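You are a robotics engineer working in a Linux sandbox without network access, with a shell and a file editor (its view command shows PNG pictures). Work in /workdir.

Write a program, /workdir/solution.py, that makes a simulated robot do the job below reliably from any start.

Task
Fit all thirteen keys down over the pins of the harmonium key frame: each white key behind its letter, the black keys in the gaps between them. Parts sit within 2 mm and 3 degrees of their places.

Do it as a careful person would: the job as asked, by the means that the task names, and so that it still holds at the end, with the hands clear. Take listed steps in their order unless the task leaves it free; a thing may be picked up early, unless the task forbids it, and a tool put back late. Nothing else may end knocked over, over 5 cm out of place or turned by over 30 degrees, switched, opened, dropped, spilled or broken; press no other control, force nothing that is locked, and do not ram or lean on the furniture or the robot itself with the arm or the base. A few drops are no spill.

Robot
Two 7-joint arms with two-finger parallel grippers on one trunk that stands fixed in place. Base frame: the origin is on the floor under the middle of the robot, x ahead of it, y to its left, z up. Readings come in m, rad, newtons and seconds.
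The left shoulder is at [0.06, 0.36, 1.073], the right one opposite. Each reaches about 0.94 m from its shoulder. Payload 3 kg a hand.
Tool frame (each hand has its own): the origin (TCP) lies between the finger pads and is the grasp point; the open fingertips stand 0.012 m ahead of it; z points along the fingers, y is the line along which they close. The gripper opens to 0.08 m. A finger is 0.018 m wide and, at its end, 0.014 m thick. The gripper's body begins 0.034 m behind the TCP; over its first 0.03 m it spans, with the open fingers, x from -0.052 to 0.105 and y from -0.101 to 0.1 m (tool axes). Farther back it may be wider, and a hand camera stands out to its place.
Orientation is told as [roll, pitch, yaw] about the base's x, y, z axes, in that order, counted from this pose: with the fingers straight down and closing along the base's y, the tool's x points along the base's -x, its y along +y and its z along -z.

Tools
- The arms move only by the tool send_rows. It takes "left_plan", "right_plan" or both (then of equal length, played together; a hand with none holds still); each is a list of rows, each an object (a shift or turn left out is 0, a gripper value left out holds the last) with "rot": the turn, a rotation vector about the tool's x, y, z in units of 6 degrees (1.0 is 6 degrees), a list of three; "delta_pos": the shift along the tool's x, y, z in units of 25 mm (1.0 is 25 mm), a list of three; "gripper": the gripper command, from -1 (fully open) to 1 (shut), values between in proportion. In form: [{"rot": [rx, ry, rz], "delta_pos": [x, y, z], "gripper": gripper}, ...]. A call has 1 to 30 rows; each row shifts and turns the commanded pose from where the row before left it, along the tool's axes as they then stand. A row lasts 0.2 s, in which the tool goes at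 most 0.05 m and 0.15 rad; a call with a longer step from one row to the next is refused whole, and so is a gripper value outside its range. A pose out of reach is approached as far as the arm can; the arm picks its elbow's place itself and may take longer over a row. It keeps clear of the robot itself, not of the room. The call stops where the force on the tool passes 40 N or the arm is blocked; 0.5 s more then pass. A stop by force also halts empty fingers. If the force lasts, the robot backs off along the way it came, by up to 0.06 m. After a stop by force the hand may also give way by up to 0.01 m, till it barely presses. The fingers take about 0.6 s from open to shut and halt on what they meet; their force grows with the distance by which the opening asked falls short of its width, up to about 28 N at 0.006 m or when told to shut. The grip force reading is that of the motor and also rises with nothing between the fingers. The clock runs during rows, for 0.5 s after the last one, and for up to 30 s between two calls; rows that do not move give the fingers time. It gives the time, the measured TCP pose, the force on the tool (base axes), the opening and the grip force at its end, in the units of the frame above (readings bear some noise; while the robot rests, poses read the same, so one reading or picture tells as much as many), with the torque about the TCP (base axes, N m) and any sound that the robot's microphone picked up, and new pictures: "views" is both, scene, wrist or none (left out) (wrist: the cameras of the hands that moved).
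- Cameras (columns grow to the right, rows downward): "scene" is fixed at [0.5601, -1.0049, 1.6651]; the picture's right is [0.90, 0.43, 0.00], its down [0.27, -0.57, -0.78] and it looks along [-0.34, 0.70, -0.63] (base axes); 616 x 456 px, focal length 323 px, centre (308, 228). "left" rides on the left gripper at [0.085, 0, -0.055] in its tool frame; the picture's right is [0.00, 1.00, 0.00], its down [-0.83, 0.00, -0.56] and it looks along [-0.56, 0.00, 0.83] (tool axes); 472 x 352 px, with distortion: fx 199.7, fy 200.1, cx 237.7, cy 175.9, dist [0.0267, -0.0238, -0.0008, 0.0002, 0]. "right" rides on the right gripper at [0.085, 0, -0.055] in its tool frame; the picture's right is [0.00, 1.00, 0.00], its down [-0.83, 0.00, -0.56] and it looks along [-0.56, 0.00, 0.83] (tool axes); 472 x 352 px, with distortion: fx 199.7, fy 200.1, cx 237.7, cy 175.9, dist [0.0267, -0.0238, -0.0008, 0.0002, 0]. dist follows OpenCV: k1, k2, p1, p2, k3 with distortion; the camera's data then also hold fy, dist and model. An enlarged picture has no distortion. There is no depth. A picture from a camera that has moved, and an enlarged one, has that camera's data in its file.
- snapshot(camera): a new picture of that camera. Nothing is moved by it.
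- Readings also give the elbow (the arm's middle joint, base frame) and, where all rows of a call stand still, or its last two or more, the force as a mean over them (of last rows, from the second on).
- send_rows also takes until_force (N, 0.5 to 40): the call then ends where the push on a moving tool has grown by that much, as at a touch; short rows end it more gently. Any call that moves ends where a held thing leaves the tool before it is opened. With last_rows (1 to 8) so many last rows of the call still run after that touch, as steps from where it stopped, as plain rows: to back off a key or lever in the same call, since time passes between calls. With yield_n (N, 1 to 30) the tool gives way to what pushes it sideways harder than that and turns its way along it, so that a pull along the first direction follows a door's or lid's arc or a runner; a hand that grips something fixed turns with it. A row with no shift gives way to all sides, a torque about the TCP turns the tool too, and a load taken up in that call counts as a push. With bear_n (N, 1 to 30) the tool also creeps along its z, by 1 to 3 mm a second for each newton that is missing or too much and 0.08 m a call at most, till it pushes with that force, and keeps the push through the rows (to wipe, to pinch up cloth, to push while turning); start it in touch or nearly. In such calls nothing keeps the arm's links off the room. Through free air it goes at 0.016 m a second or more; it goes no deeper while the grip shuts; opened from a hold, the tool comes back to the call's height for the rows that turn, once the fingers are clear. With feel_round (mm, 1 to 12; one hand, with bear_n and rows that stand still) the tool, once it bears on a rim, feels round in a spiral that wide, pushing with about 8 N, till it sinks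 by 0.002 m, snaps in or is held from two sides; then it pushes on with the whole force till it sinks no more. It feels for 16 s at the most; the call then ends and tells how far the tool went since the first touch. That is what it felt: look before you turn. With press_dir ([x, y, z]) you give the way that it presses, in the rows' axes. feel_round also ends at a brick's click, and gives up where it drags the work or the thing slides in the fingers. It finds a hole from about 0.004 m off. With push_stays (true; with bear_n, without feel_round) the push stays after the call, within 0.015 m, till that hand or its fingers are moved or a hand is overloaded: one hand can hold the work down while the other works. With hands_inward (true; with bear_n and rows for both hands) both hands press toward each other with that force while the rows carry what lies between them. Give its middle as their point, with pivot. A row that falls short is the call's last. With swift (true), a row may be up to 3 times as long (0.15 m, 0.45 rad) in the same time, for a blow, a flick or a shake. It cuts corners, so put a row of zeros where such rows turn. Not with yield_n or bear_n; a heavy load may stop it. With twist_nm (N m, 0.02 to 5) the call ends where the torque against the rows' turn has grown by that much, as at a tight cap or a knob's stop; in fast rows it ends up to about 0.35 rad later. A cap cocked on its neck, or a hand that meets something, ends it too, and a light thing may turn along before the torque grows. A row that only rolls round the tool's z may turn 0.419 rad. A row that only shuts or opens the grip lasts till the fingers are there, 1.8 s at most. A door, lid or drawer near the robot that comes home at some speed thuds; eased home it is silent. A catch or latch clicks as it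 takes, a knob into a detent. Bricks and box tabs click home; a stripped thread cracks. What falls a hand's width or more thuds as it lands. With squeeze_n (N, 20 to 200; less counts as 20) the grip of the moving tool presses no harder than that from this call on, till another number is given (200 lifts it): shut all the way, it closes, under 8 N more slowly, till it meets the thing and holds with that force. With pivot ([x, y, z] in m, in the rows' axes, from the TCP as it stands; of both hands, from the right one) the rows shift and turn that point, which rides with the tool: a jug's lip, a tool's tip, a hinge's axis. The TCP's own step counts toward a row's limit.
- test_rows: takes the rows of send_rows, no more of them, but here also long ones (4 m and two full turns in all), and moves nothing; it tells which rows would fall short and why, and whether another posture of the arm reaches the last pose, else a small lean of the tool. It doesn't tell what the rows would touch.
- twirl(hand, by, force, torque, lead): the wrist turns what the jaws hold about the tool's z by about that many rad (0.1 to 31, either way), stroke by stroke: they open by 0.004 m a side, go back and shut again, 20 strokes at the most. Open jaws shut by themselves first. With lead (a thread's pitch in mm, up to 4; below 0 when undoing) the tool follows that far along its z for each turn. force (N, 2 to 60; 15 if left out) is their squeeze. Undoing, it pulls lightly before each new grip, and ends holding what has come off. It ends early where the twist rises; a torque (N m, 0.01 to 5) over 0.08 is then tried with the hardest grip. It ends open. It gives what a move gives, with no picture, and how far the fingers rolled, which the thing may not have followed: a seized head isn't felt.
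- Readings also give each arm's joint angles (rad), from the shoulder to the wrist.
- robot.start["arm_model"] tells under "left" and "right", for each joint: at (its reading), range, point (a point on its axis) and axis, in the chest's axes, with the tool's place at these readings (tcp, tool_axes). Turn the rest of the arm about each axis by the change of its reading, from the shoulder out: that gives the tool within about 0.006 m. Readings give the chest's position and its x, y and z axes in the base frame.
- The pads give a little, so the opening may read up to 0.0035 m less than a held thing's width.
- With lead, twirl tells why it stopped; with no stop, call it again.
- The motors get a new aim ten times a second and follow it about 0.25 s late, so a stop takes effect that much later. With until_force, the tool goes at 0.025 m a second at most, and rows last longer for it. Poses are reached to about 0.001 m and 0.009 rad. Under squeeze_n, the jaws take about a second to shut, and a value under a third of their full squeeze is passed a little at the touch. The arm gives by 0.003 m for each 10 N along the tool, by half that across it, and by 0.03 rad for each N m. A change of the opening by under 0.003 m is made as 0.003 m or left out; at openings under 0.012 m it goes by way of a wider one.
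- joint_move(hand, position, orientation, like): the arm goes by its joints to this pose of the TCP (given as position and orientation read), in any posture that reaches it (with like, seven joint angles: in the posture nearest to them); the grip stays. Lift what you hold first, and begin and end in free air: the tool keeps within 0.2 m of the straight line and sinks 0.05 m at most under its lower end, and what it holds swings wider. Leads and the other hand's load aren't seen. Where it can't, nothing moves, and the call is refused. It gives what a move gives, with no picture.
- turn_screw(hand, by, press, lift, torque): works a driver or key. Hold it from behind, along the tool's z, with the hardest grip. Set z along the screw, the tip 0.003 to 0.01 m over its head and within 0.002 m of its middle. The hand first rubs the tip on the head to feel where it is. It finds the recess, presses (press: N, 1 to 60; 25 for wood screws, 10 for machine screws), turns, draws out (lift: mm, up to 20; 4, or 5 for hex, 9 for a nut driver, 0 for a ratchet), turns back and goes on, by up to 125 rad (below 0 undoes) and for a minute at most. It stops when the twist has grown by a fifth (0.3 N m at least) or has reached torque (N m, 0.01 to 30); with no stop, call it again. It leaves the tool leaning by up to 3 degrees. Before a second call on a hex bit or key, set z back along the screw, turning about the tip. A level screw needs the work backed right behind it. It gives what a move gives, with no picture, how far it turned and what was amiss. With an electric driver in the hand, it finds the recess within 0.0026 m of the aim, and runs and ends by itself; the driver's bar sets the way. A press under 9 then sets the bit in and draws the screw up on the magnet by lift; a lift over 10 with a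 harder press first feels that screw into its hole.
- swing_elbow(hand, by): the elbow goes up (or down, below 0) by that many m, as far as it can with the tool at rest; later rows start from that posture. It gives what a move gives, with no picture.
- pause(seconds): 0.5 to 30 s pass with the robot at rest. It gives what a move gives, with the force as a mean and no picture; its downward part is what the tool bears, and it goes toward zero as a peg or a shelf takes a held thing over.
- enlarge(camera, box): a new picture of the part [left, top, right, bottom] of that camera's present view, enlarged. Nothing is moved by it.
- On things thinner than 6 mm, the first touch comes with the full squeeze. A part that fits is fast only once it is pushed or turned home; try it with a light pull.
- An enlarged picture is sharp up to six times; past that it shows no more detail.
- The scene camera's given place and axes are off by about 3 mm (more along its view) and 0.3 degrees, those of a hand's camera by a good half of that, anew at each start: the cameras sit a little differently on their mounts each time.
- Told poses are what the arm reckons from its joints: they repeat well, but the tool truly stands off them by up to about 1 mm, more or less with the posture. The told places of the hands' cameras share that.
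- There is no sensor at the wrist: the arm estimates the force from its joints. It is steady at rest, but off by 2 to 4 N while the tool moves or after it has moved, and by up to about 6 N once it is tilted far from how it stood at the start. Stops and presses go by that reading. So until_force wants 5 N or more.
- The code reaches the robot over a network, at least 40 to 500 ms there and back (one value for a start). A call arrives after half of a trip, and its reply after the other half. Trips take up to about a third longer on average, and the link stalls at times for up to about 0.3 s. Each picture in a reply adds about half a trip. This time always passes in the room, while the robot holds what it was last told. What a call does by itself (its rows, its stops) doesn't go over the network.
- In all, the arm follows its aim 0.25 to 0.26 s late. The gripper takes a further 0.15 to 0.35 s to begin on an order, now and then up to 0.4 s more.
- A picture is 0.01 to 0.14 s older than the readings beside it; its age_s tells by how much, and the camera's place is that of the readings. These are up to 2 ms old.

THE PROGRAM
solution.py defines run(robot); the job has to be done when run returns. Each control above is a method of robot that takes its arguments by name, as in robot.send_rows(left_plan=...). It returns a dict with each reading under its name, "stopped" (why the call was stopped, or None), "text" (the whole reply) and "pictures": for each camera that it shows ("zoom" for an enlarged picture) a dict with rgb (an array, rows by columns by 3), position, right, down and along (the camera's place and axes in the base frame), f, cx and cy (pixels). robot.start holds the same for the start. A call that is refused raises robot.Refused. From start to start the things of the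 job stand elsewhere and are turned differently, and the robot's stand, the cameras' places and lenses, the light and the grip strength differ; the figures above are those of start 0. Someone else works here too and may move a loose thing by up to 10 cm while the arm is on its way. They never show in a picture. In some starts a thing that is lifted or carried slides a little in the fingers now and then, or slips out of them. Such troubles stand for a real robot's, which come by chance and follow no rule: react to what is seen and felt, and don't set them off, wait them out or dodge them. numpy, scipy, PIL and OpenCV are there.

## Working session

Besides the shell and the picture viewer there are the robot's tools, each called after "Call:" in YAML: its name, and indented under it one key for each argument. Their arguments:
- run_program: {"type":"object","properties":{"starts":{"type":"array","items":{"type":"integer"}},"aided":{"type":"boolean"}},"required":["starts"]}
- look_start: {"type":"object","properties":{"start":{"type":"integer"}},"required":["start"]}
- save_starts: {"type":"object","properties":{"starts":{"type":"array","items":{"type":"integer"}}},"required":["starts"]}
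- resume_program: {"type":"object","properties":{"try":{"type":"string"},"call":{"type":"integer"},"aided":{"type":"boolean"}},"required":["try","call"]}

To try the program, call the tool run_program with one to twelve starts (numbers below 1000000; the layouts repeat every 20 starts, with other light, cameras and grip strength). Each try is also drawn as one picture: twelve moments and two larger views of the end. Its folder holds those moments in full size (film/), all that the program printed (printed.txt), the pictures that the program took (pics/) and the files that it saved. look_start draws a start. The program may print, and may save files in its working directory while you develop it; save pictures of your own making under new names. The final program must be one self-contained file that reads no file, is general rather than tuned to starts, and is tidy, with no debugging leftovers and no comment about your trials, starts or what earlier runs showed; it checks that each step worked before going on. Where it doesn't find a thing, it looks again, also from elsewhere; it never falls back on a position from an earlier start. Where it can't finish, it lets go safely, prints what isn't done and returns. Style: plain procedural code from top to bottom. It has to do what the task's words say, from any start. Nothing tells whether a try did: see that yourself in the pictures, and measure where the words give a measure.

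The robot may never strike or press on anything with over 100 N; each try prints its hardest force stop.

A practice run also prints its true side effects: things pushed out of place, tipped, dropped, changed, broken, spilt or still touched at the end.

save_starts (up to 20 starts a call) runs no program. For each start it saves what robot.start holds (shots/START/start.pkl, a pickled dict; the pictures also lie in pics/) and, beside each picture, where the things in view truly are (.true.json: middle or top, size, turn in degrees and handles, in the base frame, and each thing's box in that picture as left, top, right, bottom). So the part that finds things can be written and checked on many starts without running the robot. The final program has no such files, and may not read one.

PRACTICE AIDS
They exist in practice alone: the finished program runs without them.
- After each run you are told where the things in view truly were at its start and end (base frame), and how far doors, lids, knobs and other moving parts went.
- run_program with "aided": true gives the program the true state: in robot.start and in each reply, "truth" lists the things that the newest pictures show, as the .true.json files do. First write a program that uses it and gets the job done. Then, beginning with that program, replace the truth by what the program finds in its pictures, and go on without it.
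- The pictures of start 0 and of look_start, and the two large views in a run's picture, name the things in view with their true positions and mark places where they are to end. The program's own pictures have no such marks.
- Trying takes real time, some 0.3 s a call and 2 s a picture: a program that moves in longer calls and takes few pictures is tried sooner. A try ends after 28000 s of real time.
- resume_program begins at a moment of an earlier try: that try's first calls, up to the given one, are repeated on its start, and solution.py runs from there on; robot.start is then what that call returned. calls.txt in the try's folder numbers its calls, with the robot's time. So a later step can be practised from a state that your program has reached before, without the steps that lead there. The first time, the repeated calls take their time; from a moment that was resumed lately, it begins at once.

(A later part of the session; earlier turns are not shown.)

```bash
cd /workdir && N=400 python3 summ.py 027 | cut -c1-190; cat ps2.txt ps4.txt
```

```text
== 027_start202 20 steps All thirteen keys are fitted.
  STEP high C high C right None q 0 t 158.9
  DRAG [0. 0.016 0. ]
      short right row 15 (right hand): F changed by as mu [-0. 0. -4.1 0. 1.6 -3.1] [0.3, -1.2, 1.0]
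      short right row 3 (right hand): F changed by as muc [-0.2 0.3 -4.1 0. 3.6 -3.1] [0.8, -0.9, 1.0]
      short right None [-0.1 -0.3 7.6 0. -0. -0. ] [1.3, -1.1, -0.4]
  spotted high C [0.721 0.101 0.811] 2 roll 0 pitch 0 fails 0
  STEP F None left [0.721 0.001] q 0 t 210.7
  STEP E None left [0.721 0.006] q 0 t 289.8
  STEP black G# right None q 0 t 488.1
      short right row 4 (right hand): the held thing left the tool; the comma [-0.2 -0.5 17.2 -0.9 -1.1 3.5] [0.5, -0.2, 0.1]
  SLIPPED OUT [ 0.741 -0.493 0.895]
    fallen black 0.93
  spotted black [ 0.755 -0.469 0.807] -10 roll -91 pitch 0 fails 0
  STEP black None left [0.681 0.091] q 0 t 355.7
  STEP black D# right None q 0 t 571.5
      short right row 6 (right hand): F changed by as muc [-0.3 0.3 -5.2 2.5 -3.5 -2. ] [1.1, -0.5, -0.2]
      short right row 4 (right hand): F changed by as muc [-0.1 0.4 -3.5 2.5 -3.5 -2. ] [0.6, -0.5, 0.0]
    held [ 0.7 -0.1 0.1 0. -44.4 0. ] [0.89, 0.82] 0.0106
  CAUGHT
    held sharp [ 0.5 -0. 0. 0.3 -46.3 1.6] [1.0, 1.0] 0.0106
  STEP black None left [0.661 0.121] q 0 t 599.4
  STEP black G# right None q 3 t 712.5
      short right row 4 (right hand): the held thing left the tool; the comma [-0.4 -0.2 9.3 1.2 1.7 1.7] [-0.5, -0.6, -1.5]
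  SLIPPED OUT [ 0.737 -0.467 0.882]
    fallen black 0.95
  spotted black [ 0.752 -0.474 0.807] -12 roll -90 pitch 0 fails 0
  STEP black G# right None q 3 t 745.2 ...5 more
== 027_start207 14 steps All thirteen keys are fitted.
  STEP high C high C left None q 0 t 413.7
    plan x 90 gap -0.2 margin 8
  STEP low C None right [ 0.628 -0.252] q 0 t 504.8
  STEP black D# left None q 0 t 616.5
    held [-1.2 -0.1 -0.7 0. 16. -0. ] [0.78, 0.77] 0.0105
  STEP black F# left None q 0 t 701.3
    held [ 0.7 -0.1 0. 0. -3.2 -0. ] [0.62, 0.57] 0.0105
    held [ 1.4 -0.1 -0.2 0. -3.6 -0. ] [0.64, 0.63] 0.0105
== 027_start212 15 steps All thirteen keys are fitted.
  STEP E E left None q 0 t 187.4
  DRAG [0.001 0.024 0. ]
      short left row 15 (left hand): F changed by as muc [ 0.3 0.3 -3.6 -2. 4.1 -3.1] [1.3, -1.1, 1.0]
      short left row 3 (left hand): F changed by as much [-0.1 0.1 -3.5 -2. 4.1 -3.1] [1.1, -0.2, 2.0]
      short left None [ 0.5 -0. 7.1 2. -5. 2. ] [0.1, -1.3, 0.4]
  spotted E [0.718 0.302 0.811] -11 roll 0 pitch 0 fails 0
  STEP high C None left [0.66  0.101] q 0 t 264.5
== 027_start214 15 steps All thirteen keys are fitted.
  STEP A None right [ 0.689 -0.304] q 0 t 104.5
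  DRAG [ 0. -0.016 0. ]
      short right row 15 (right hand): F changed by as mu [-0.2 0.5 -4.3 0. -3.3 -3.2] [0.3, -0.7, 1.5]
      short right row 3 (right hand): F changed by as muc [-0.3 0.4 -4.4 0. -3.3 -3.2] [0.4, -0.3, 1.4]
      short right None [ 0.4 0. 7.9 -4. -3. 1. ] [-1.0, -0.5, 0.4]
    fallen A 0.96
  spotted A [ 0.667 -0.157 0.81 ] 6 roll 0 pitch 0 fails 1
  STEP F F left None q 0 t 247.6
    held [ 0. 0. -0.2 0. 2.7 -0. ] [0.69, 0.6] 0.0116
  STEP A None right [ 0.689 -0.249] q 0 t 393.2
== 027_start216 16 steps All thirteen keys are fitted.
  STEP B B right None q 0 t 39.9
      short right row 4 (right hand): the held thing left the tool; the comma [ 0.5 0. 12.8 -0.1 2.3 0. ] [-0.6, -0.3, 0.6]
  SLIPPED OUT [ 0.597 -0.313 0.887]
  spotted B [ 0.608 -0.32 0.811] -3 roll 0 pitch 0 fails 0
  STEP A None right [ 0.617 -0.295] q 0 t 127.7
  DRAG [ 0. -0.008 0. ]
      short right row 15 (right hand): F changed by as mu [ 0.8 -0.5 -4.6 -0. -0. 1. ] [0.5, 0.3, 1.8]
      short right row 3 (right hand): F changed by as muc [ 1. -0.7 -4.5 -0. -0. 1. ] [-1.8, -0.9, 2.1]
      short right None [-0.6 -0.4 5.8 -0. 0. -0. ] [-0.5, -0.3, -0.1]
    fallen A 0.97
  spotted A [ 0.647 -0.155 0.81 ] -174 roll 0 pitch 0 fails 1
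  STEP A A right None q 0 t 207.4
    held sharp [ 0.4 0. 0.5 0. -62.3 0.5] [0.98, 0.98] 0.0122
  STEP E E left None q 0 t 340.1
      short left row 5 (left hand): the held thing left the tool; the comman [ 0.7 0.9 -0.2 3.4 -1.4 1.2] [1.2, -0.3, -1.5]
  SLIPPED OUT [0.617 0.334 0.899]
  spotted E [0.63 0.332 0.811] 7 roll 0 pitch 0 fails 0
  STEP black F# left None q 0 t 588.2
    held [-0.7 -0.1 0.2 0. 3.3 0. ] [0.64, 0.68] 0.0104
done 120 of 120 mean steps 15.92 max steps 21 worst choose 2.6
failed []
long []
done 80 of 80 mean steps 18.11 max steps 24 worst choose 3.9
failed []
long []
```

```bash
cd /workdir && grep -n "STEP black G# right None q 3 t 712" -A70 runs/027_start202/log.txt | cut -c1-150 | grep -v '  frame'; grep "STEP A A right None q 0 t 207" -A14 runs/027_start216/log.txt | cut -c1-150
```

```text
263:STEP black G# right None q 3 t 712.5
264-    confirm black [-0.8 -0.8 -0.4  0.1 -0.2  4. ] 0.96 6.6
265-    plan x 102 gap 1000.0 margin 8
266-    held  [ 0.1 -0.1 -0.5  0.   9.2 -0. ] [0.8, 0.69] 0.0313
267-      short right stopped in row 4 (right hand): the held thing left the tool; the comma [-0.4 -0.2  9.3  1.2  1.7  1.7] [-0.5, -0.6, -1.5]
268-  SLIPPED OUT [ 0.737 -0.467  0.882]
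270-    fallen black 0.95
271-  spotted black [ 0.752 -0.474  0.807] -12 roll -90 pitch 0 fails 0
272-STEP black G# right None q 3 t 745.2
273-    confirm black [-0.5 -1.2 -0.2  0.   0.6  6. ] 0.97 6.6
274-    plan x 102 gap 1000.0 margin 8
275-    held  [ 0.2 -0.2 -0.2  0.   5.5 -0. ] [0.81, 0.69] 0.0313
276-    held  [-0.1 -0.1  0.3  0.   0.9 -0. ] [0.89, 0.89] 0.0313
277-    held  [-0.2 -0.   0.4  0.  -3.9 -0. ] [0.93, 0.93] 0.0313
278-    helper 0.0122 [-1.8, -3.9, 2.2] [0.297, 0.944, 0.187, 1.288, 1.703, 1.161, -0.717]
279-    confirm black [ 0.1  1.2  2.9 -0.7 -2.9 -6.3] 0.95 157.0
280-    plan x 102 gap 48.8 margin 8
281-    held  [ 0.1 -0.1 -0.4  0.   1.8  0. ] [0.89, 0.88] 0.0106
282-    held sharp [-0.1  0.  -0.4  1.9  2.1  0.2] [0.99, 0.99] 0.0106
284-    held  [ 0.3 -0.1  0.2  0.  -1.4 -0. ] [0.93, 0.76] 0.0106
285-    at [-1.000e-02 -2.600e-01  2.973e+01 -1.000e-02  9.000e-02  2.944e+01] True
286-    held  [ 1.3 -0.1 -0.1  0.  -3.2 -0. ] [0.9, 0.9] 0.0106
287-    at [ 0.14  0.48 17.33  0.14  0.23 17.47] True
288-    held  [-0.1 -0.1  0.3  0.  -0.8  0. ] [0.78, 0.73] 0.0106
289-    at [-0.09  0.09  9.92 -0.09 -0.13 10.02] True
292-    seated G# [-0.2 -0.1  0.1 -0.2 -0.1  0.2] 0.95
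293-All thirteen keys are fitted.
STEP A A right None q 0 t 207.4
    confirm A [ 1.9 -0.4 -0.1 -0.   1.7 -0.6] 1.0 -0.7
    plan x 114 gap 2.9 margin 4
    held  [-0.1 -0.1 -0.2  0.   1.3  0. ] [0.99, 0.99] 0.0122
    held  [ 0.  -0.1 -0.   0.  -1.   0. ] [0.98, 0.98] 0.0122
    held sharp [  0.4   0.    0.5   0.  -62.3   0.5] [0.98, 0.98] 0.0122
    frame right [-0.   0.3 -0.1 -0.6 -0.  -0.1] 0.99 0.03
    held  [ 0.1 -0.1  0.3  0.  -1.3  0. ] [1.0, 1.0] 0.0122
    at [ 0.22  0.04 30.12  0.22  0.14 30.56] True
    held  [ 0.1 -0.1  0.3  0.  -1.   0. ] [1.0, 1.0] 0.0122
    at [ 9.000e-02 -1.100e-01  1.652e+01  9.000e-02  1.000e-02  1.691e+01] True
    held  [ 0.1 -0.1  0.3  0.  -1.   0. ] [1.0, 1.0] 0.0122
    at [-0.23 -0.26 10.16 -0.23 -0.18  9.25] True
    frame right [ 0.2 -0.4 -0.1 -1.1 -0.  -0.1] 0.96 0.03
    frame right [ 0.   0.   0.  -0.7 -0.   0.3] 0.98 0.02
```

Call:
run_program:
  starts: [222,223,224,225,226,227,228,229,232,234,236,239]

```text
start 222: the program ran to its end; ended at 835 s after 338 calls; force stops 0; side effects: none; picture: runs/028_start222/film.png
truly, at the start (base frame, m): harmonium key frame middle [0.721, -0.149, 0.826], turned -90.0 degrees; white low c key middle [0.693, -0.4, 0.81], turned -86.0 degrees; black key middle [0.75, 0.049, 0.816], turned -90.0 degrees; white d key middle [0.705, -0.554, 0.81], turned -87.0 degrees; black key middle [0.711, -0.343, 0.816], turned -87.0 degrees; white e key middle [0.736, 0.205, 0.81], turned -91.0 degrees; white f key middle [0.697, 0.309, 0.81], turned 84.0 degrees; black key middle [0.818, 0.245, 0.816], turned -88.0 degrees; white g key middle [0.775, 0.009, 0.81], turned -86.0 degrees; black key middle [0.759, -0.493, 0.816], turned -91.0 degrees; white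 a key middle [0.704, -0.293, 0.81], turned -90.0 degrees; black key middle [0.77, 0.145, 0.816], turned -70.0 degrees; white b key middle [0.73, -0.452, 0.81], turned -87.0 degrees; white high c key middle [0.719, 0.087, 0.81], turned -91.0 degrees; music box lid middle [0.967, -0.105, 0.882], turned to -0.0 degrees (shut 0.0, open 100.0); walnut music box middle [0.97, -0.105, 0.837], turned -90.0 degrees
truly, at the end (base frame, m): harmonium key frame middle [0.721, -0.149, 0.826], turned -90.0 degrees; white low c key middle [0.729, -0.067, 0.837], turned -90.0 degrees; black key middle [0.754, -0.076, 0.843], turned -90.0 degrees; white d key middle [0.728, -0.09, 0.837], turned -90.0 degrees; black key middle [0.754, -0.199, 0.843], turned -90.0 degrees; white e key middle [0.728, -0.113, 0.837], turned -90.0 degrees; white f key middle [0.729, -0.137, 0.837], turned -90.0 degrees; black key middle [0.753, -0.145, 0.843], turned -90.0 degrees; white g key middle [0.729, -0.16, 0.837], turned -90.0 degrees; black key middle [0.753, -0.172, 0.843], turned -90.0 degrees; white a key middle [0.728, -0.184, 0.837], turned -90.0 degrees; black key middle [0.753, -0.105, 0.843], turned -90.0 degrees; white b key middle [0.728, -0.208, 0.837], turned -90.0 degrees; white high c key middle [0.729, -0.231, 0.837], turned -90.0 degrees
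truly, parts that move: music box lid turns from 0 (shut) to 100 (open) degrees: -0 at the start, -0 to -0 on the way, -0 at the end; lighter trigger slides from 0 (shut) to 3 (open) mm: -0 at the start, -0 to -0 on the way, -0 at the end; typewriter stop key slides from 0 (shut) to 12 (open) mm: -0 at the start, -0 to -0 on the way, -0 at the end; typewriter comma key slides from 0 (shut) to 12 (open) mm: -0 at the start, -0 to -0 on the way, -0 at the end; typewriter space bar slides from 0 (shut) to 10 (open) mm: -0 at the start, -0 to -0 on the way, -0 at the end; typewriter M key slides from 0 (shut) to 12 (open) mm: -0 at the start, -0 to -0 on the way, -0 at the end; music box crank turns from 0 (shut) to 360 (open) degrees: -0 at the start, -0 to -0 on the way, -0 at the end; typewriter V key slides from 0 (shut) to 12 (open) mm: -0 at the start, -0 to -0 on the way, -0 at the end

start 223: the program ran to its end; ended at 562 s after 259 calls; force stops 0; side effects: none; picture: runs/028_start223/film.png
truly, at the start (base frame, m): harmonium key frame middle [0.686, 0.054, 0.826], turned -87.0 degrees; white low c key middle [0.663, -0.188, 0.81], turned -89.0 degrees; black key middle [0.701, 0.249, 0.816], turned -90.0 degrees; white d key middle [0.667, -0.345, 0.81], turned -95.0 degrees; black key middle [0.677, -0.138, 0.816], turned -90.0 degrees; white e key middle [0.757, 0.392, 0.81], turned -97.0 degrees; white f key middle [0.664, 0.499, 0.81], turned -99.0 degrees; black key middle [0.635, 0.448, 0.816], turned -93.0 degrees; white g key middle [0.643, 0.209, 0.81], turned -93.0 degrees; black key middle [0.698, -0.301, 0.816], turned -90.0 degrees; white a key middle [0.667, -0.104, 0.81], turned -90.0 degrees; black key middle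 [0.75, 0.337, 0.816], turned -89.0 degrees; white b key middle [0.656, -0.254, 0.81], turned -91.0 degrees; white high c key middle [0.719, 0.29, 0.81], turned -87.0 degrees
truly, at the end (base frame, m): harmonium key frame middle [0.686, 0.054, 0.826], turned -87.0 degrees; white low c key middle [0.689, 0.136, 0.837], turned -87.0 degrees; black key middle [0.714, 0.129, 0.843], turned -86.0 degrees; white d key middle [0.691, 0.113, 0.837], turned -86.0 degrees; black key middle [0.722, 0.005, 0.843], turned -87.0 degrees; white e key middle [0.691, 0.09, 0.837], turned -87.0 degrees; white f key middle [0.693, 0.066, 0.837], turned -87.0 degrees; black key middle [0.719, 0.06, 0.843], turned -87.0 degrees; white g key middle [0.695, 0.043, 0.837], turned -86.0 degrees; black key middle [0.72, 0.032, 0.843], turned -87.0 degrees; white a key middle [0.696, 0.019, 0.837], turned -87.0 degrees; black key middle [0.716, 0.1, 0.843], turned -87.0 degrees; white b key middle [0.697, -0.004, 0.837], turned -86.0 degrees; white high c key middle [0.698, -0.027, 0.837], turned -87.0 degrees
truly, parts that move: music box lid turns from 0 (shut) to 100 (open) degrees: -0 at the start, -0 to -0 on the way, -0 at the end; lighter trigger slides from 0 (shut) to 3 (open) mm: -0 at the start, -0 to -0 on the way, -0 at the end; typewriter stop key slides from 0 (shut) to 12 (open) mm: -0 at the start, -0 to -0 on the way, -0 at the end; typewriter comma key slides from 0 (shut) to 12 (open) mm: -0 at the start, -0 to -0 on the way, -0 at the end; typewriter space bar slides from 0 (shut) to 10 (open) mm: -0 at the start, -0 to -0 on the way, -0 at the end; typewriter M key slides from 0 (shut) to 12 (open) mm: -0 at the start, -0 to -0 on the way, -0 at the end; music box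 crank turns from 0 (shut) to 360 (open) degrees: -0 at the start, -0 to -0 on the way, -0 at the end; typewriter V key slides from 0 (shut) to 12 (open) mm: -0 at the start, -0 to -0 on the way, -0 at the end

start 224: the program ran to its end; ended at 509 s after 259 calls; force stops 0; side effects: none; picture: runs/028_start224/film.png
truly, at the start (base frame, m): harmonium key frame middle [0.655, 0.008, 0.826], turned -88.0 degrees; white low c key middle [0.697, -0.248, 0.81], turned -85.0 degrees; black key middle [0.779, 0.199, 0.816], turned -84.0 degrees; white d key middle [0.654, -0.398, 0.81], turned -98.0 degrees; black key middle [0.669, -0.203, 0.816], turned -87.0 degrees; white e key middle [0.675, 0.345, 0.81], turned -81.0 degrees; white f key middle [0.78, 0.469, 0.81], turned -117.0 degrees; black key middle [0.695, 0.394, 0.816], turned -90.0 degrees; white g key middle [0.707, 0.154, 0.81], turned -90.0 degrees; black key middle [0.698, -0.351, 0.816], turned -90.0 degrees; white a key middle [0.692, -0.148, 0.81], turned -93.0 degrees; black key middle [0.675, 0.282, 0.816], turned -92.0 degrees; white b key middle [0.657, -0.31, 0.81], turned -85.0 degrees; white high c key middle [0.695, 0.245, 0.81], turned -90.0 degrees; music box lid middle [0.917, 0.045, 0.882], turned to -0.0 degrees (shut 0.0, open 100.0); walnut music box middle [0.92, 0.045, 0.837], turned -90.0 degrees
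truly, at the end (base frame, m): harmonium key frame middle [0.655, 0.008, 0.826], turned -88.0 degrees; white low c key middle [0.66, 0.09, 0.837], turned -88.0 degrees; black key middle [0.688, 0.053, 0.843], turned -88.0 degrees; white d key middle [0.662, 0.067, 0.837], turned -88.0 degrees; black key middle [0.69, -0.042, 0.843], turned -88.0 degrees; white e key middle [0.663, 0.044, 0.837], turned -88.0 degrees; white f key middle [0.663, 0.02, 0.837], turned -88.0 degrees; black key middle [0.688, 0.013, 0.843], turned -88.0 degrees; white g key middle [0.664, -0.004, 0.837], turned -88.0 degrees; black key middle [0.689, -0.015, 0.843], turned -88.0 degrees; white a key middle [0.665, -0.028, 0.837], turned -88.0 degrees; black key middle [0.686, 0.082, 0.843], turned -88.0 degrees; white b key middle [0.666, -0.051, 0.837], turned -88.0 degrees; white high c key middle [0.667, -0.074, 0.837], turned -88.0 degrees
truly, parts that move: music box lid turns from 0 (shut) to 100 (open) degrees: -0 at the start, -0 to -0 on the way, -0 at the end; lighter trigger slides from 0 (shut) to 3 (open) mm: -0 at the start, -0 to -0 on the way, -0 at the end; typewriter stop key slides from 0 (shut) to 12 (open) mm: -0 at the start, -0 to -0 on the way, -0 at the end; typewriter comma key slides from 0 (shut) to 12 (open) mm: -0 at the start, -0 to -0 on the way, -0 at the end; typewriter space bar slides from 0 (shut) to 10 (open) mm: -0 at the start, -0 to -0 on the way, -0 at the end; typewriter M key slides from 0 (shut) to 12 (open) mm: -0 at the start, -0 to -0 on the way, -0 at the end; music box crank turns from 0 (shut) to 360 (open) degrees: -0 at the start, -0 to -0 on the way, -0 at the end; typewriter C key slides from 0 (shut) to 12 (open) mm: -0 at the start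, -0 to -0 on the way, -0 at the end

start 225: the program ran to its end; ended at 671 s after 306 calls; force stops 0; side effects: none; picture: runs/028_start225/film.png
truly, at the start (base frame, m): harmonium key frame middle [0.708, -0.09, 0.826], turned -92.0 degrees; white low c key middle [0.735, -0.357, 0.81], turned -91.0 degrees; black key middle [0.803, 0.099, 0.816], turned -87.0 degrees; white d key middle [0.724, -0.513, 0.81], turned -88.0 degrees; black key middle [0.74, -0.294, 0.816], turned -91.0 degrees; white e key middle [0.688, 0.25, 0.81], turned -93.0 degrees; white f key middle [0.748, 0.367, 0.81], turned -107.0 degrees; black key middle [0.745, 0.293, 0.816], turned -90.0 degrees; white g key middle [0.726, 0.051, 0.81], turned -90.0 degrees; black key middle [0.756, -0.455, 0.816], turned -74.0 degrees; white a key middle [0.716, -0.252, 0.81], turned -93.0 degrees; black key middle [0.769, 0.191, 0.816], turned -91.0 degrees; white b key middle [0.718, -0.398, 0.81], turned -90.0 degrees; white high c key middle [0.704, 0.138, 0.81], turned -90.0 degrees
truly, at the end (base frame, m): harmonium key frame middle [0.708, -0.09, 0.826], turned -92.0 degrees; white low c key middle [0.719, -0.008, 0.837], turned -92.0 degrees; black key middle [0.744, -0.018, 0.843], turned -92.0 degrees; white d key middle [0.718, -0.032, 0.837], turned -92.0 degrees; black key middle [0.74, -0.142, 0.843], turned -92.0 degrees; white e key middle [0.717, -0.055, 0.837], turned -92.0 degrees; white f key middle [0.717, -0.079, 0.837], turned -92.0 degrees; black key middle [0.742, -0.087, 0.843], turned -92.0 degrees; white g key middle [0.716, -0.102, 0.837], turned -92.0 degrees; black key middle [0.741, -0.115, 0.843], turned -92.0 degrees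; white a key middle [0.715, -0.125, 0.837], turned -92.0 degrees; black key middle [0.743, -0.047, 0.843], turned -92.0 degrees; white b key middle [0.714, -0.149, 0.837], turned -91.0 degrees; white high c key middle [0.714, -0.173, 0.837], turned -92.0 degrees
truly, parts that move: music box lid turns from 0 (shut) to 100 (open) degrees: -0 at the start, -0 to -0 on the way, -0 at the end; lighter trigger slides from 0 (shut) to 3 (open) mm: -0 at the start, -0 to -0 on the way, -0 at the end; typewriter stop key slides from 0 (shut) to 12 (open) mm: -0 at the start, -0 to -0 on the way, -0 at the end; typewriter comma key slides from 0 (shut) to 12 (open) mm: -0 at the start, -0 to -0 on the way, -0 at the end; typewriter space bar slides from 0 (shut) to 10 (open) mm: -0 at the start, -0 to -0 on the way, -0 at the end; typewriter M key slides from 0 (shut) to 12 (open) mm: -0 at the start, -0 to -0 on the way, -0 at the end; music box crank turns from 0 (shut) to 360 (open) degrees: -0 at the start, -0 to -0 on the way, -0 at the end; typewriter C key slides from 0 (shut) to 12 (open) mm: -0 at the start, -0 to -0 on the way, -0 at the end

start 226: the program ran to its end; ended at 515 s after 259 calls; force stops 0; side effects: none; picture: runs/028_start226/film.png
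truly, at the start (base frame, m): harmonium key frame middle [0.637, -0.052, 0.826], turned -90.0 degrees; white low c key middle [0.608, -0.29, 0.81], turned -87.0 degrees; black key middle [0.667, 0.154, 0.816], turned -90.0 degrees; white d key middle [0.619, -0.462, 0.81], turned -89.0 degrees; black key middle [0.647, -0.245, 0.816], turned -86.0 degrees; white e key middle [0.657, 0.282, 0.81], turned -91.0 degrees; white f key middle [0.647, 0.391, 0.81], turned -96.0 degrees; black key middle [0.675, 0.331, 0.816], turned -80.0 degrees; white g key middle [0.648, 0.099, 0.81], turned -85.0 degrees; black key middle [0.673, -0.418, 0.816], turned -96.0 degrees; white a key middle [0.638, -0.196, 0.81], turned -91.0 degrees; black key middle [0.634, 0.235, 0.816], turned -88.0 degrees; white b key middle [0.639, -0.356, 0.81], turned -86.0 degrees; white high c key middle [0.632, 0.195, 0.81], turned -88.0 degrees; music box lid middle [0.867, -0.005, 0.882], turned to -0.0 degrees (shut 0.0, open 100.0); walnut music box middle [0.87, -0.005, 0.837], turned -90.0 degrees
truly, at the end (base frame, m): harmonium key frame middle [0.637, -0.052, 0.826], turned -90.0 degrees; white low c key middle [0.645, 0.031, 0.837], turned -90.0 degrees; black key middle [0.671, 0.022, 0.843], turned -90.0 degrees; white d key middle [0.645, 0.007, 0.837], turned -90.0 degrees; black key middle [0.671, -0.102, 0.843], turned -90.0 degrees; white e key middle [0.646, -0.017, 0.837], turned -90.0 degrees; white f key middle [0.645, -0.04, 0.837], turned -90.0 degrees; black key middle [0.671, -0.048, 0.843], turned -90.0 degrees; white g key middle [0.645, -0.063, 0.837], turned -90.0 degrees; black key middle [0.671, -0.075, 0.843], turned -90.0 degrees; white a key middle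 [0.646, -0.087, 0.837], turned -90.0 degrees; black key middle [0.67, -0.007, 0.843], turned -90.0 degrees; white b key middle [0.645, -0.111, 0.837], turned -90.0 degrees; white high c key middle [0.646, -0.134, 0.837], turned -90.0 degrees; lighter trigger middle [0.775, -0.352, 0.83], slid to -0.0 (shut 0.0, open 0.003); long gas lighter middle [0.775, -0.384, 0.812], turned -90.0 degrees
truly, parts that move: music box lid turns from 0 (shut) to 100 (open) degrees: -0 at the start, -0 to -0 on the way, -0 at the end; lighter trigger slides from 0 (shut) to 3 (open) mm: -0 at the start, -0 to -0 on the way, -0 at the end; typewriter stop key slides from 0 (shut) to 12 (open) mm: -0 at the start, -0 to -0 on the way, -0 at the end; typewriter comma key slides from 0 (shut) to 12 (open) mm: -0 at the start, -0 to -0 on the way, -0 at the end; typewriter space bar slides from 0 (shut) to 10 (open) mm: -0 at the start, -0 to -0 on the way, -0 at the end; typewriter M key slides from 0 (shut) to 12 (open) mm: -0 at the start, -0 to -0 on the way, -0 at the end; music box crank turns from 0 (shut) to 360 (open) degrees: -0 at the start, -0 to -0 on the way, -0 at the end; typewriter B key slides from 0 (shut) to 12 (open) mm: -0 at the start, -0 to -0 on the way, -0 at the end

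start 227: the program ran to its end; ended at 567 s after 293 calls; force stops 0; side effects: none; picture: runs/028_start227/film.png
truly, at the start (base frame, m): harmonium key frame middle [0.627, -0.007, 0.826], turned -87.0 degrees; white low c key middle [0.614, -0.237, 0.81], turned -92.0 degrees; black key middle [0.702, 0.195, 0.816], turned -94.0 degrees; white d key middle [0.626, -0.412, 0.81], turned 106.0 degrees; black key middle [0.649, -0.201, 0.816], turned -91.0 degrees; white e key middle [0.608, 0.343, 0.81], turned -97.0 degrees; white f key middle [0.697, 0.47, 0.81], turned -103.0 degrees; black key middle [0.713, 0.405, 0.816], turned -88.0 degrees; white g key middle [0.618, 0.15, 0.81], turned -93.0 degrees; black key middle [0.648, -0.351, 0.816], turned -90.0 degrees; white a key middle [0.625, -0.159, 0.81], turned -90.0 degrees; black key middle [0.646, 0.297, 0.816], turned -90.0 degrees; white b key middle [0.62, -0.31, 0.81], turned -89.0 degrees; white high c key middle [0.625, 0.259, 0.81], turned -90.0 degrees; lighter trigger middle [0.775, -0.302, 0.83], slid to -0.0 (shut 0.0, open 0.003); long gas lighter middle [0.775, -0.334, 0.812], turned -90.0 degrees
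truly, at the end (base frame, m): harmonium key frame middle [0.628, -0.007, 0.826], turned -87.0 degrees; white low c key middle [0.632, 0.076, 0.837], turned -87.0 degrees; black key middle [0.657, 0.068, 0.843], turned -87.0 degrees; white d key middle [0.633, 0.052, 0.837], turned -87.0 degrees; black key middle [0.664, -0.056, 0.843], turned -86.0 degrees; white e key middle [0.634, 0.029, 0.837], turned -86.0 degrees; white f key middle [0.635, 0.005, 0.837], turned -87.0 degrees; black key middle [0.662, -0.001, 0.843], turned -86.0 degrees; white g key middle [0.637, -0.018, 0.837], turned -86.0 degrees; black key middle [0.662, -0.028, 0.843], turned -87.0 degrees; white a key middle [0.638, -0.042, 0.837], turned -87.0 degrees; black key middle [0.659, 0.039, 0.843], turned -86.0 degrees; white b key middle [0.64, -0.065, 0.837], turned -87.0 degrees; white high c key middle [0.642, -0.089, 0.837], turned -87.0 degrees; lighter trigger middle [0.775, -0.302, 0.83], slid to -0.0 (shut 0.0, open 0.003)
truly, parts that move: lighter trigger slides from 0 (shut) to 3 (open) mm: -0 at the start, -0 to -0 on the way, -0 at the end; music box lid turns from 0 (shut) to 100 (open) degrees: -0 at the start, -0 to -0 on the way, -0 at the end; typewriter stop key slides from 0 (shut) to 12 (open) mm: -0 at the start, -0 to -0 on the way, -0 at the end; typewriter space bar slides from 0 (shut) to 10 (open) mm: -0 at the start, -0 to -0 on the way, -0 at the end; typewriter M key slides from 0 (shut) to 12 (open) mm: -0 at the start, -0 to -0 on the way, -0 at the end; music box crank turns from 0 (shut) to 360 (open) degrees: -0 at the start, -0 to -0 on the way, -0 at the end; typewriter C key slides from 0 (shut) to 12 (open) mm: -0 at the start, -0 to -0 on the way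, -0 at the end; typewriter V key slides from 0 (shut) to 12 (open) mm: -0 at the start, -0 to -0 on the way, -0 at the end

start 228: the program ran to its end; ended at 684 s after 301 calls; force stops 0; side effects: none; picture: runs/028_start228/film.png
truly, at the start (base frame, m): harmonium key frame middle [0.639, -0.059, 0.826], turned 93.0 degrees; white low c key middle [0.581, -0.312, 0.81], turned -89.0 degrees; black key middle [0.623, 0.139, 0.816], turned -90.0 degrees; white d key middle [0.638, -0.443, 0.81], turned -93.0 degrees; black key middle [0.605, -0.264, 0.816], turned -88.0 degrees; white e key middle [0.597, 0.295, 0.81], turned -86.0 degrees; white f key middle [0.697, 0.422, 0.81], turned -103.0 degrees; black key middle [0.657, 0.343, 0.816], turned -95.0 degrees; white g key middle [0.612, 0.102, 0.81], turned -89.0 degrees; black key middle [0.673, -0.4, 0.816], turned -88.0 degrees; white a key middle [0.63, -0.206, 0.81], turned -92.0 degrees; black key middle [0.648, 0.235, 0.816], turned -93.0 degrees; white b key middle [0.633, -0.363, 0.81], turned -91.0 degrees; white high c key middle [0.663, 0.196, 0.81], turned -89.0 degrees; lighter trigger middle [0.775, -0.352, 0.83], slid to -0.0 (shut 0.0, open 0.003); long gas lighter middle [0.775, -0.384, 0.812], turned -90.0 degrees
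truly, at the end (base frame, m): harmonium key frame middle [0.639, -0.059, 0.826], turned 93.0 degrees; white low c key middle [0.636, -0.142, 0.837], turned 93.0 degrees; black key middle [0.603, -0.01, 0.843], turned 93.0 degrees; white d key middle [0.635, -0.119, 0.837], turned 93.0 degrees; black key middle [0.61, -0.135, 0.843], turned 93.0 degrees; white e key middle [0.634, -0.095, 0.837], turned 93.0 degrees; white f key middle [0.632, -0.071, 0.837], turned 93.0 degrees; black key middle [0.606, -0.065, 0.843], turned 93.0 degrees; white g key middle [0.631, -0.048, 0.837], turned 93.0 degrees; black key middle [0.609, -0.105, 0.843], turned 93.0 degrees; white a key middle [0.629, -0.025, 0.837], turned 93.0 degrees; black key middle [0.605, -0.038, 0.843], turned 94.0 degrees; white b key middle [0.628, -0.001, 0.837], turned 93.0 degrees; white high c key middle [0.626, 0.023, 0.837], turned 93.0 degrees; lighter trigger middle [0.775, -0.352, 0.83], slid to -0.0 (shut 0.0, open 0.003); long gas lighter middle [0.775, -0.384, 0.812], turned -90.0 degrees
truly, parts that move: lighter trigger slides from 0 (shut) to 3 (open) mm: -0 at the start, -0 to -0 on the way, -0 at the end; music box lid turns from 0 (shut) to 100 (open) degrees: -0 at the start, -0 to -0 on the way, -0 at the end; typewriter stop key slides from 0 (shut) to 12 (open) mm: -0 at the start, -0 to -0 on the way, -0 at the end; typewriter space bar slides from 0 (shut) to 10 (open) mm: -0 at the start, -0 to -0 on the way, -0 at the end; typewriter M key slides from 0 (shut) to 12 (open) mm: -0 at the start, -0 to -0 on the way, -0 at the end; music box crank turns from 0 (shut) to 360 (open) degrees: -0 at the start, -0 to -0 on the way, -0 at the end; typewriter comma key slides from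 0 (shut) to 12 (open) mm: -0 at the start, -0 to -0 on the way, -0 at the end; typewriter C key slides from 0 (shut) to 12 (open) mm: -0 at the start, -0 to -0 on the way, -0 at the end

start 229: the program ran to its end; ended at 656 s after 289 calls; force stops 0; side effects: none; picture: runs/028_start229/film.png
truly, at the start (base frame, m): harmonium key frame middle [0.622, -0.103, 0.826], turned -97.0 degrees; white low c key middle [0.612, -0.347, 0.81], turned -97.0 degrees; black key middle [0.617, 0.109, 0.816], turned -97.0 degrees; white d key middle [0.613, -0.492, 0.81], turned -94.0 degrees; black key middle [0.649, -0.301, 0.816], turned -91.0 degrees; white e key middle [0.615, 0.244, 0.81], turned -83.0 degrees; white f key middle [0.675, 0.374, 0.81], turned -78.0 degrees; black key middle [0.675, 0.313, 0.816], turned -97.0 degrees; white g key middle [0.638, 0.052, 0.81], turned -86.0 degrees; black key middle [0.648, -0.451, 0.816], turned -90.0 degrees; white a key middle [0.593, -0.266, 0.81], turned -91.0 degrees; black key middle [0.646, 0.197, 0.816], turned -90.0 degrees; white b key middle [0.585, -0.411, 0.81], turned -86.0 degrees; white high c key middle [0.716, 0.164, 0.81], turned -90.0 degrees; music box lid middle [0.867, -0.055, 0.882], turned to -0.0 degrees (shut 0.0, open 100.0); walnut music box middle [0.87, -0.055, 0.837], turned -90.0 degrees
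truly, at the end (base frame, m): harmonium key frame middle [0.623, -0.103, 0.826], turned -97.0 degrees; white low c key middle [0.641, -0.022, 0.837], turned -97.0 degrees; black key middle [0.665, -0.034, 0.843], turned -97.0 degrees; white d key middle [0.638, -0.046, 0.837], turned -97.0 degrees; black key middle [0.649, -0.157, 0.843], turned -97.0 degrees; white e key middle [0.635, -0.069, 0.837], turned -97.0 degrees; white f key middle [0.633, -0.092, 0.837], turned -97.0 degrees; black key middle [0.656, -0.104, 0.843], turned -97.0 degrees; white g key middle [0.629, -0.116, 0.837], turned -97.0 degrees; black key middle [0.652, -0.13, 0.843], turned -97.0 degrees; white a key middle [0.626, -0.139, 0.837], turned -97.0 degrees; black key middle [0.661, -0.063, 0.843], turned -97.0 degrees; white b key middle [0.623, -0.162, 0.837], turned -97.0 degrees; white high c key middle [0.62, -0.185, 0.837], turned -97.0 degrees; lighter trigger middle [0.775, -0.402, 0.83], slid to -0.0 (shut 0.0, open 0.003); long gas lighter middle [0.775, -0.434, 0.812], turned -90.0 degrees
truly, parts that move: music box lid turns from 0 (shut) to 100 (open) degrees: -0 at the start, -0 to -0 on the way, -0 at the end; lighter trigger slides from 0 (shut) to 3 (open) mm: -0 at the start, -0 to -0 on the way, -0 at the end; typewriter stop key slides from 0 (shut) to 12 (open) mm: -0 at the start, -0 to -0 on the way, -0 at the end; typewriter comma key slides from 0 (shut) to 12 (open) mm: -0 at the start, -0 to -0 on the way, -0 at the end; typewriter space bar slides from 0 (shut) to 10 (open) mm: -0 at the start, -0 to -0 on the way, -0 at the end; typewriter M key slides from 0 (shut) to 12 (open) mm: -0 at the start, -0 to -0 on the way, -0 at the end; music box crank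 turns from 0 (shut) to 360 (open) degrees: -0 at the start, -0 to -0 on the way, -0 at the end; typewriter C key slides from 0 (shut) to 12 (open) mm: -0 at the start, -0 to -0 on the way, -0 at the end

start 232: the program ran to its end; ended at 620 s after 288 calls; force stops 0; side effects: none; picture: runs/028_start232/film.png
truly, at the start (base frame, m): harmonium key frame middle [0.719, -0.05, 0.826], turned -90.0 degrees; white low c key middle [0.726, -0.298, 0.81], turned -90.0 degrees; black key middle [0.743, 0.149, 0.816], turned -85.0 degrees; white d key middle [0.719, -0.454, 0.81], turned -95.0 degrees; black key middle [0.66, -0.249, 0.816], turned -78.0 degrees; white e key middle [0.714, 0.284, 0.81], turned -92.0 degrees; white f key middle [0.82, 0.396, 0.81], turned -86.0 degrees; black key middle [0.696, 0.339, 0.816], turned -85.0 degrees; white g key middle [0.784, 0.104, 0.81], turned -88.0 degrees; black key middle [0.735, -0.391, 0.816], turned -93.0 degrees; white a key middle [0.714, -0.199, 0.81], turned -90.0 degrees; black key middle [0.746, 0.247, 0.816], turned -90.0 degrees; white b key middle [0.728, -0.345, 0.81], turned -88.0 degrees; white high c key middle [0.753, 0.208, 0.81], turned -94.0 degrees
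truly, at the end (base frame, m): harmonium key frame middle [0.719, -0.05, 0.826], turned -90.0 degrees; white low c key middle [0.727, 0.033, 0.837], turned -90.0 degrees; black key middle [0.753, 0.023, 0.843], turned -90.0 degrees; white d key middle [0.727, 0.009, 0.837], turned -90.0 degrees; black key middle [0.752, -0.101, 0.843], turned -90.0 degrees; white e key middle [0.726, -0.015, 0.837], turned -90.0 degrees; white f key middle [0.727, -0.038, 0.837], turned -90.0 degrees; black key middle [0.753, -0.046, 0.843], turned -90.0 degrees; white g key middle [0.727, -0.062, 0.837], turned -90.0 degrees; black key middle [0.753, -0.073, 0.843], turned -90.0 degrees; white a key middle [0.727, -0.085, 0.837], turned -90.0 degrees; black key middle [0.752, -0.006, 0.843], turned -90.0 degrees; white b key middle [0.727, -0.109, 0.837], turned -90.0 degrees; white high c key middle [0.726, -0.132, 0.837], turned -90.0 degrees
truly, parts that move: music box lid turns from 0 (shut) to 100 (open) degrees: -0 at the start, -0 to -0 on the way, -0 at the end; lighter trigger slides from 0 (shut) to 3 (open) mm: -0 at the start, -0 to -0 on the way, -0 at the end; typewriter stop key slides from 0 (shut) to 12 (open) mm: -0 at the start, -0 to -0 on the way, -0 at the end; typewriter comma key slides from 0 (shut) to 12 (open) mm: -0 at the start, -0 to -0 on the way, -0 at the end; typewriter space bar slides from 0 (shut) to 10 (open) mm: -0 at the start, -0 to -0 on the way, -0 at the end; typewriter M key slides from 0 (shut) to 12 (open) mm: -0 at the start, -0 to -0 on the way, -0 at the end; music box crank turns from 0 (shut) to 360 (open) degrees: -0 at the start, -0 to -0 on the way, -0 at the end; typewriter V key slides from 0 (shut) to 12 (open) mm: -0 at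 the start, -0 to -0 on the way, -0 at the end

start 234: the program ran to its end; ended at 736 s after 337 calls; force stops 0; side effects: none; picture: runs/028_start234/film.png
truly, at the start (base frame, m): harmonium key frame middle [0.689, -0.006, 0.826], turned -90.0 degrees; white low c key middle [0.676, -0.248, 0.81], turned -90.0 degrees; black key middle [0.747, 0.212, 0.816], turned -96.0 degrees; white d key middle [0.669, -0.403, 0.81], turned -84.0 degrees; black key middle [0.713, -0.189, 0.816], turned -96.0 degrees; white e key middle [0.676, 0.346, 0.81], turned -89.0 degrees; white f key middle [0.684, 0.458, 0.81], turned -83.0 degrees; black key middle [0.683, 0.396, 0.816], turned -103.0 degrees; white g key middle [0.746, 0.152, 0.81], turned -91.0 degrees; black key middle [0.685, -0.352, 0.816], turned -89.0 degrees; white a key middle [0.666, -0.145, 0.81], turned -89.0 degrees; black key middle [0.682, 0.309, 0.816], turned 89.0 degrees; white b key middle [0.644, -0.304, 0.81], turned -97.0 degrees; white high c key middle [0.662, 0.265, 0.81], turned -93.0 degrees; music box lid middle [0.917, 0.045, 0.882], turned to -0.0 degrees (shut 0.0, open 100.0); typewriter stop key middle [0.932, 0.308, 0.848], slid to -0.0 (shut 0.0, open 0.012)
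truly, at the end (base frame, m): harmonium key frame middle [0.689, -0.006, 0.826], turned -90.0 degrees; white low c key middle [0.697, 0.077, 0.837], turned -90.0 degrees; black key middle [0.722, 0.067, 0.843], turned -90.0 degrees; white d key middle [0.697, 0.053, 0.837], turned -90.0 degrees; black key middle [0.722, -0.029, 0.843], turned -90.0 degrees; white e key middle [0.697, 0.03, 0.837], turned -90.0 degrees; white f key middle [0.696, 0.006, 0.837], turned -90.0 degrees; black key middle [0.721, 0.039, 0.843], turned -90.0 degrees; white g key middle [0.697, -0.018, 0.837], turned -90.0 degrees; black key middle [0.722, -0.056, 0.843], turned -90.0 degrees; white a key middle [0.697, -0.041, 0.837], turned -90.0 degrees; black key middle [0.721, -0.002, 0.843], turned -90.0 degrees; white b key middle [0.697, -0.065, 0.837], turned -90.0 degrees; white high c key middle [0.697, -0.088, 0.837], turned -90.0 degrees
truly, parts that move: music box lid turns from 0 (shut) to 100 (open) degrees: -0 at the start, -0 to -0 on the way, -0 at the end; typewriter stop key slides from 0 (shut) to 12 (open) mm: -0 at the start, -0 to -0 on the way, -0 at the end; lighter trigger slides from 0 (shut) to 3 (open) mm: -0 at the start, -0 to -0 on the way, -0 at the end; typewriter space bar slides from 0 (shut) to 10 (open) mm: -0 at the start, -0 to -0 on the way, -0 at the end; typewriter M key slides from 0 (shut) to 12 (open) mm: -0 at the start, -0 to -0 on the way, -0 at the end; music box crank turns from 0 (shut) to 360 (open) degrees: -0 at the start, -0 to -0 on the way, -0 at the end; typewriter comma key slides from 0 (shut) to 12 (open) mm: -0 at the start, -0 to -0 on the way, -0 at the end; typewriter C key slides from 0 (shut) to 12 (open) mm: -0 at the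 start, -0 to -0 on the way, -0 at the end

start 236: the program ran to its end; ended at 527 s after 264 calls; force stops 0; side effects: none; picture: runs/028_start236/film.png
truly, at the start (base frame, m): harmonium key frame middle [0.616, -0.007, 0.826], turned -88.0 degrees; white low c key middle [0.601, -0.243, 0.81], turned -94.0 degrees; black key middle [0.69, 0.193, 0.816], turned -90.0 degrees; white d key middle [0.621, -0.4, 0.81], turned -87.0 degrees; black key middle [0.617, -0.198, 0.816], turned -93.0 degrees; white e key middle [0.63, 0.339, 0.81], turned -87.0 degrees; white f key middle [0.706, 0.459, 0.81], turned -90.0 degrees; black key middle [0.581, 0.424, 0.816], turned -92.0 degrees; white g key middle [0.61, 0.147, 0.81], turned -97.0 degrees; black key middle [0.661, -0.349, 0.816], turned -90.0 degrees; white a key middle [0.646, -0.15, 0.81], turned 92.0 degrees; black key middle [0.69, 0.293, 0.816], turned -85.0 degrees; white b key middle [0.61, -0.307, 0.81], turned -87.0 degrees; white high c key middle [0.587, 0.246, 0.81], turned -94.0 degrees; lighter trigger middle [0.775, -0.302, 0.83], slid to -0.0 (shut 0.0, open 0.003); long gas lighter middle [0.775, -0.334, 0.812], turned -90.0 degrees
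truly, at the end (base frame, m): harmonium key frame middle [0.616, -0.007, 0.826], turned -88.0 degrees; white low c key middle [0.621, 0.075, 0.837], turned -89.0 degrees; black key middle [0.648, 0.067, 0.843], turned -88.0 degrees; white d key middle [0.623, 0.052, 0.837], turned -88.0 degrees; black key middle [0.651, -0.057, 0.843], turned -88.0 degrees; white e key middle [0.624, 0.028, 0.837], turned -89.0 degrees; white f key middle [0.624, 0.005, 0.837], turned -88.0 degrees; black key middle [0.649, -0.003, 0.843], turned -88.0 degrees; white g key middle [0.624, -0.019, 0.837], turned -88.0 degrees; black key middle [0.65, -0.03, 0.843], turned -88.0 degrees; white a key middle [0.626, -0.042, 0.837], turned -89.0 degrees; black key middle [0.648, 0.038, 0.843], turned -88.0 degrees; white b key middle [0.626, -0.066, 0.837], turned -89.0 degrees; white high c key middle [0.626, -0.089, 0.837], turned -89.0 degrees; lighter trigger middle [0.775, -0.302, 0.83], slid to -0.0 (shut 0.0, open 0.003)
truly, parts that move: lighter trigger slides from 0 (shut) to 3 (open) mm: -0 at the start, -0 to -0 on the way, -0 at the end; music box lid turns from 0 (shut) to 100 (open) degrees: -0 at the start, -0 to -0 on the way, -0 at the end; typewriter stop key slides from 0 (shut) to 12 (open) mm: -0 at the start, -0 to -0 on the way, -0 at the end; typewriter space bar slides from 0 (shut) to 10 (open) mm: -0 at the start, -0 to -0 on the way, -0 at the end; typewriter M key slides from 0 (shut) to 12 (open) mm: -0 at the start, -0 to -0 on the way, -0 at the end; music box crank turns from 0 (shut) to 360 (open) degrees: -0 at the start, -0 to -0 on the way, -0 at the end; typewriter comma key slides from 0 (shut) to 12 (open) mm: -0 at the start, -0 to -0 on the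 way, -0 at the end; typewriter C key slides from 0 (shut) to 12 (open) mm: -0 at the start, -0 to -0 on the way, -0 at the end

start 239: the program ran to its end; ended at 632 s after 306 calls; force stops 0; side effects: none; picture: runs/028_start239/film.png
truly, at the start (base frame, m): harmonium key frame middle [0.679, -0.152, 0.826], turned -94.0 degrees; white low c key middle [0.692, -0.414, 0.81], turned -89.0 degrees; black key middle [0.682, 0.046, 0.816], turned -88.0 degrees; white d key middle [0.692, -0.549, 0.81], turned -95.0 degrees; black key middle [0.723, -0.362, 0.816], turned -100.0 degrees; white e key middle [0.717, 0.189, 0.81], turned -90.0 degrees; white f key middle [0.735, 0.289, 0.81], turned -89.0 degrees; black key middle [0.673, 0.247, 0.816], turned -95.0 degrees; white g key middle [0.74, 0.008, 0.81], turned -91.0 degrees; black key middle [0.701, -0.503, 0.816], turned -93.0 degrees; white a key middle [0.668, -0.316, 0.81], turned -90.0 degrees; black key middle [0.696, 0.147, 0.816], turned -90.0 degrees; white b key middle [0.637, -0.465, 0.81], turned -91.0 degrees; white high c key middle [0.65, 0.105, 0.81], turned -86.0 degrees; lighter trigger middle [0.825, -0.452, 0.83], slid to -0.0 (shut 0.0, open 0.003); long gas lighter middle [0.825, -0.484, 0.812], turned -90.0 degrees
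truly, at the end (base frame, m): harmonium key frame middle [0.679, -0.152, 0.826], turned -94.0 degrees; white low c key middle [0.693, -0.07, 0.837], turned -94.0 degrees; black key middle [0.717, -0.081, 0.843], turned -94.0 degrees; white d key middle [0.692, -0.094, 0.837], turned -94.0 degrees; black key middle [0.708, -0.204, 0.843], turned -94.0 degrees; white e key middle [0.69, -0.117, 0.837], turned -94.0 degrees; white f key middle [0.688, -0.141, 0.837], turned -94.0 degrees; black key middle [0.712, -0.15, 0.843], turned -94.0 degrees; white g key middle [0.686, -0.164, 0.837], turned -94.0 degrees; black key middle [0.71, -0.178, 0.843], turned -94.0 degrees; white a key middle [0.684, -0.187, 0.837], turned -94.0 degrees; black key middle [0.716, -0.11, 0.843], turned -94.0 degrees; white b key middle [0.682, -0.211, 0.837], turned -94.0 degrees; white high c key middle [0.68, -0.235, 0.837], turned -94.0 degrees; lighter trigger middle [0.825, -0.452, 0.83], slid to -0.0 (shut 0.0, open 0.003)
truly, parts that move: lighter trigger slides from 0 (shut) to 3 (open) mm: -0 at the start, -0 to -0 on the way, -0 at the end; music box lid turns from 0 (shut) to 100 (open) degrees: -0 at the start, -0 to -0 on the way, -0 at the end; typewriter stop key slides from 0 (shut) to 12 (open) mm: -0 at the start, -0 to -0 on the way, -0 at the end; typewriter comma key slides from 0 (shut) to 12 (open) mm: -0 at the start, -0 to -0 on the way, -0 at the end; typewriter space bar slides from 0 (shut) to 10 (open) mm: -0 at the start, -0 to -0 on the way, -0 at the end; typewriter M key slides from 0 (shut) to 12 (open) mm: -0 at the start, -0 to -0 on the way, -0 at the end; music box crank turns from 0 (shut) to 360 (open) degrees: -0 at the start, -0 to -0 on the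 way, -0 at the end; typewriter V key slides from 0 (shut) to 12 (open) mm: -0 at the start, -0 to -0 on the way, -0 at the end
```

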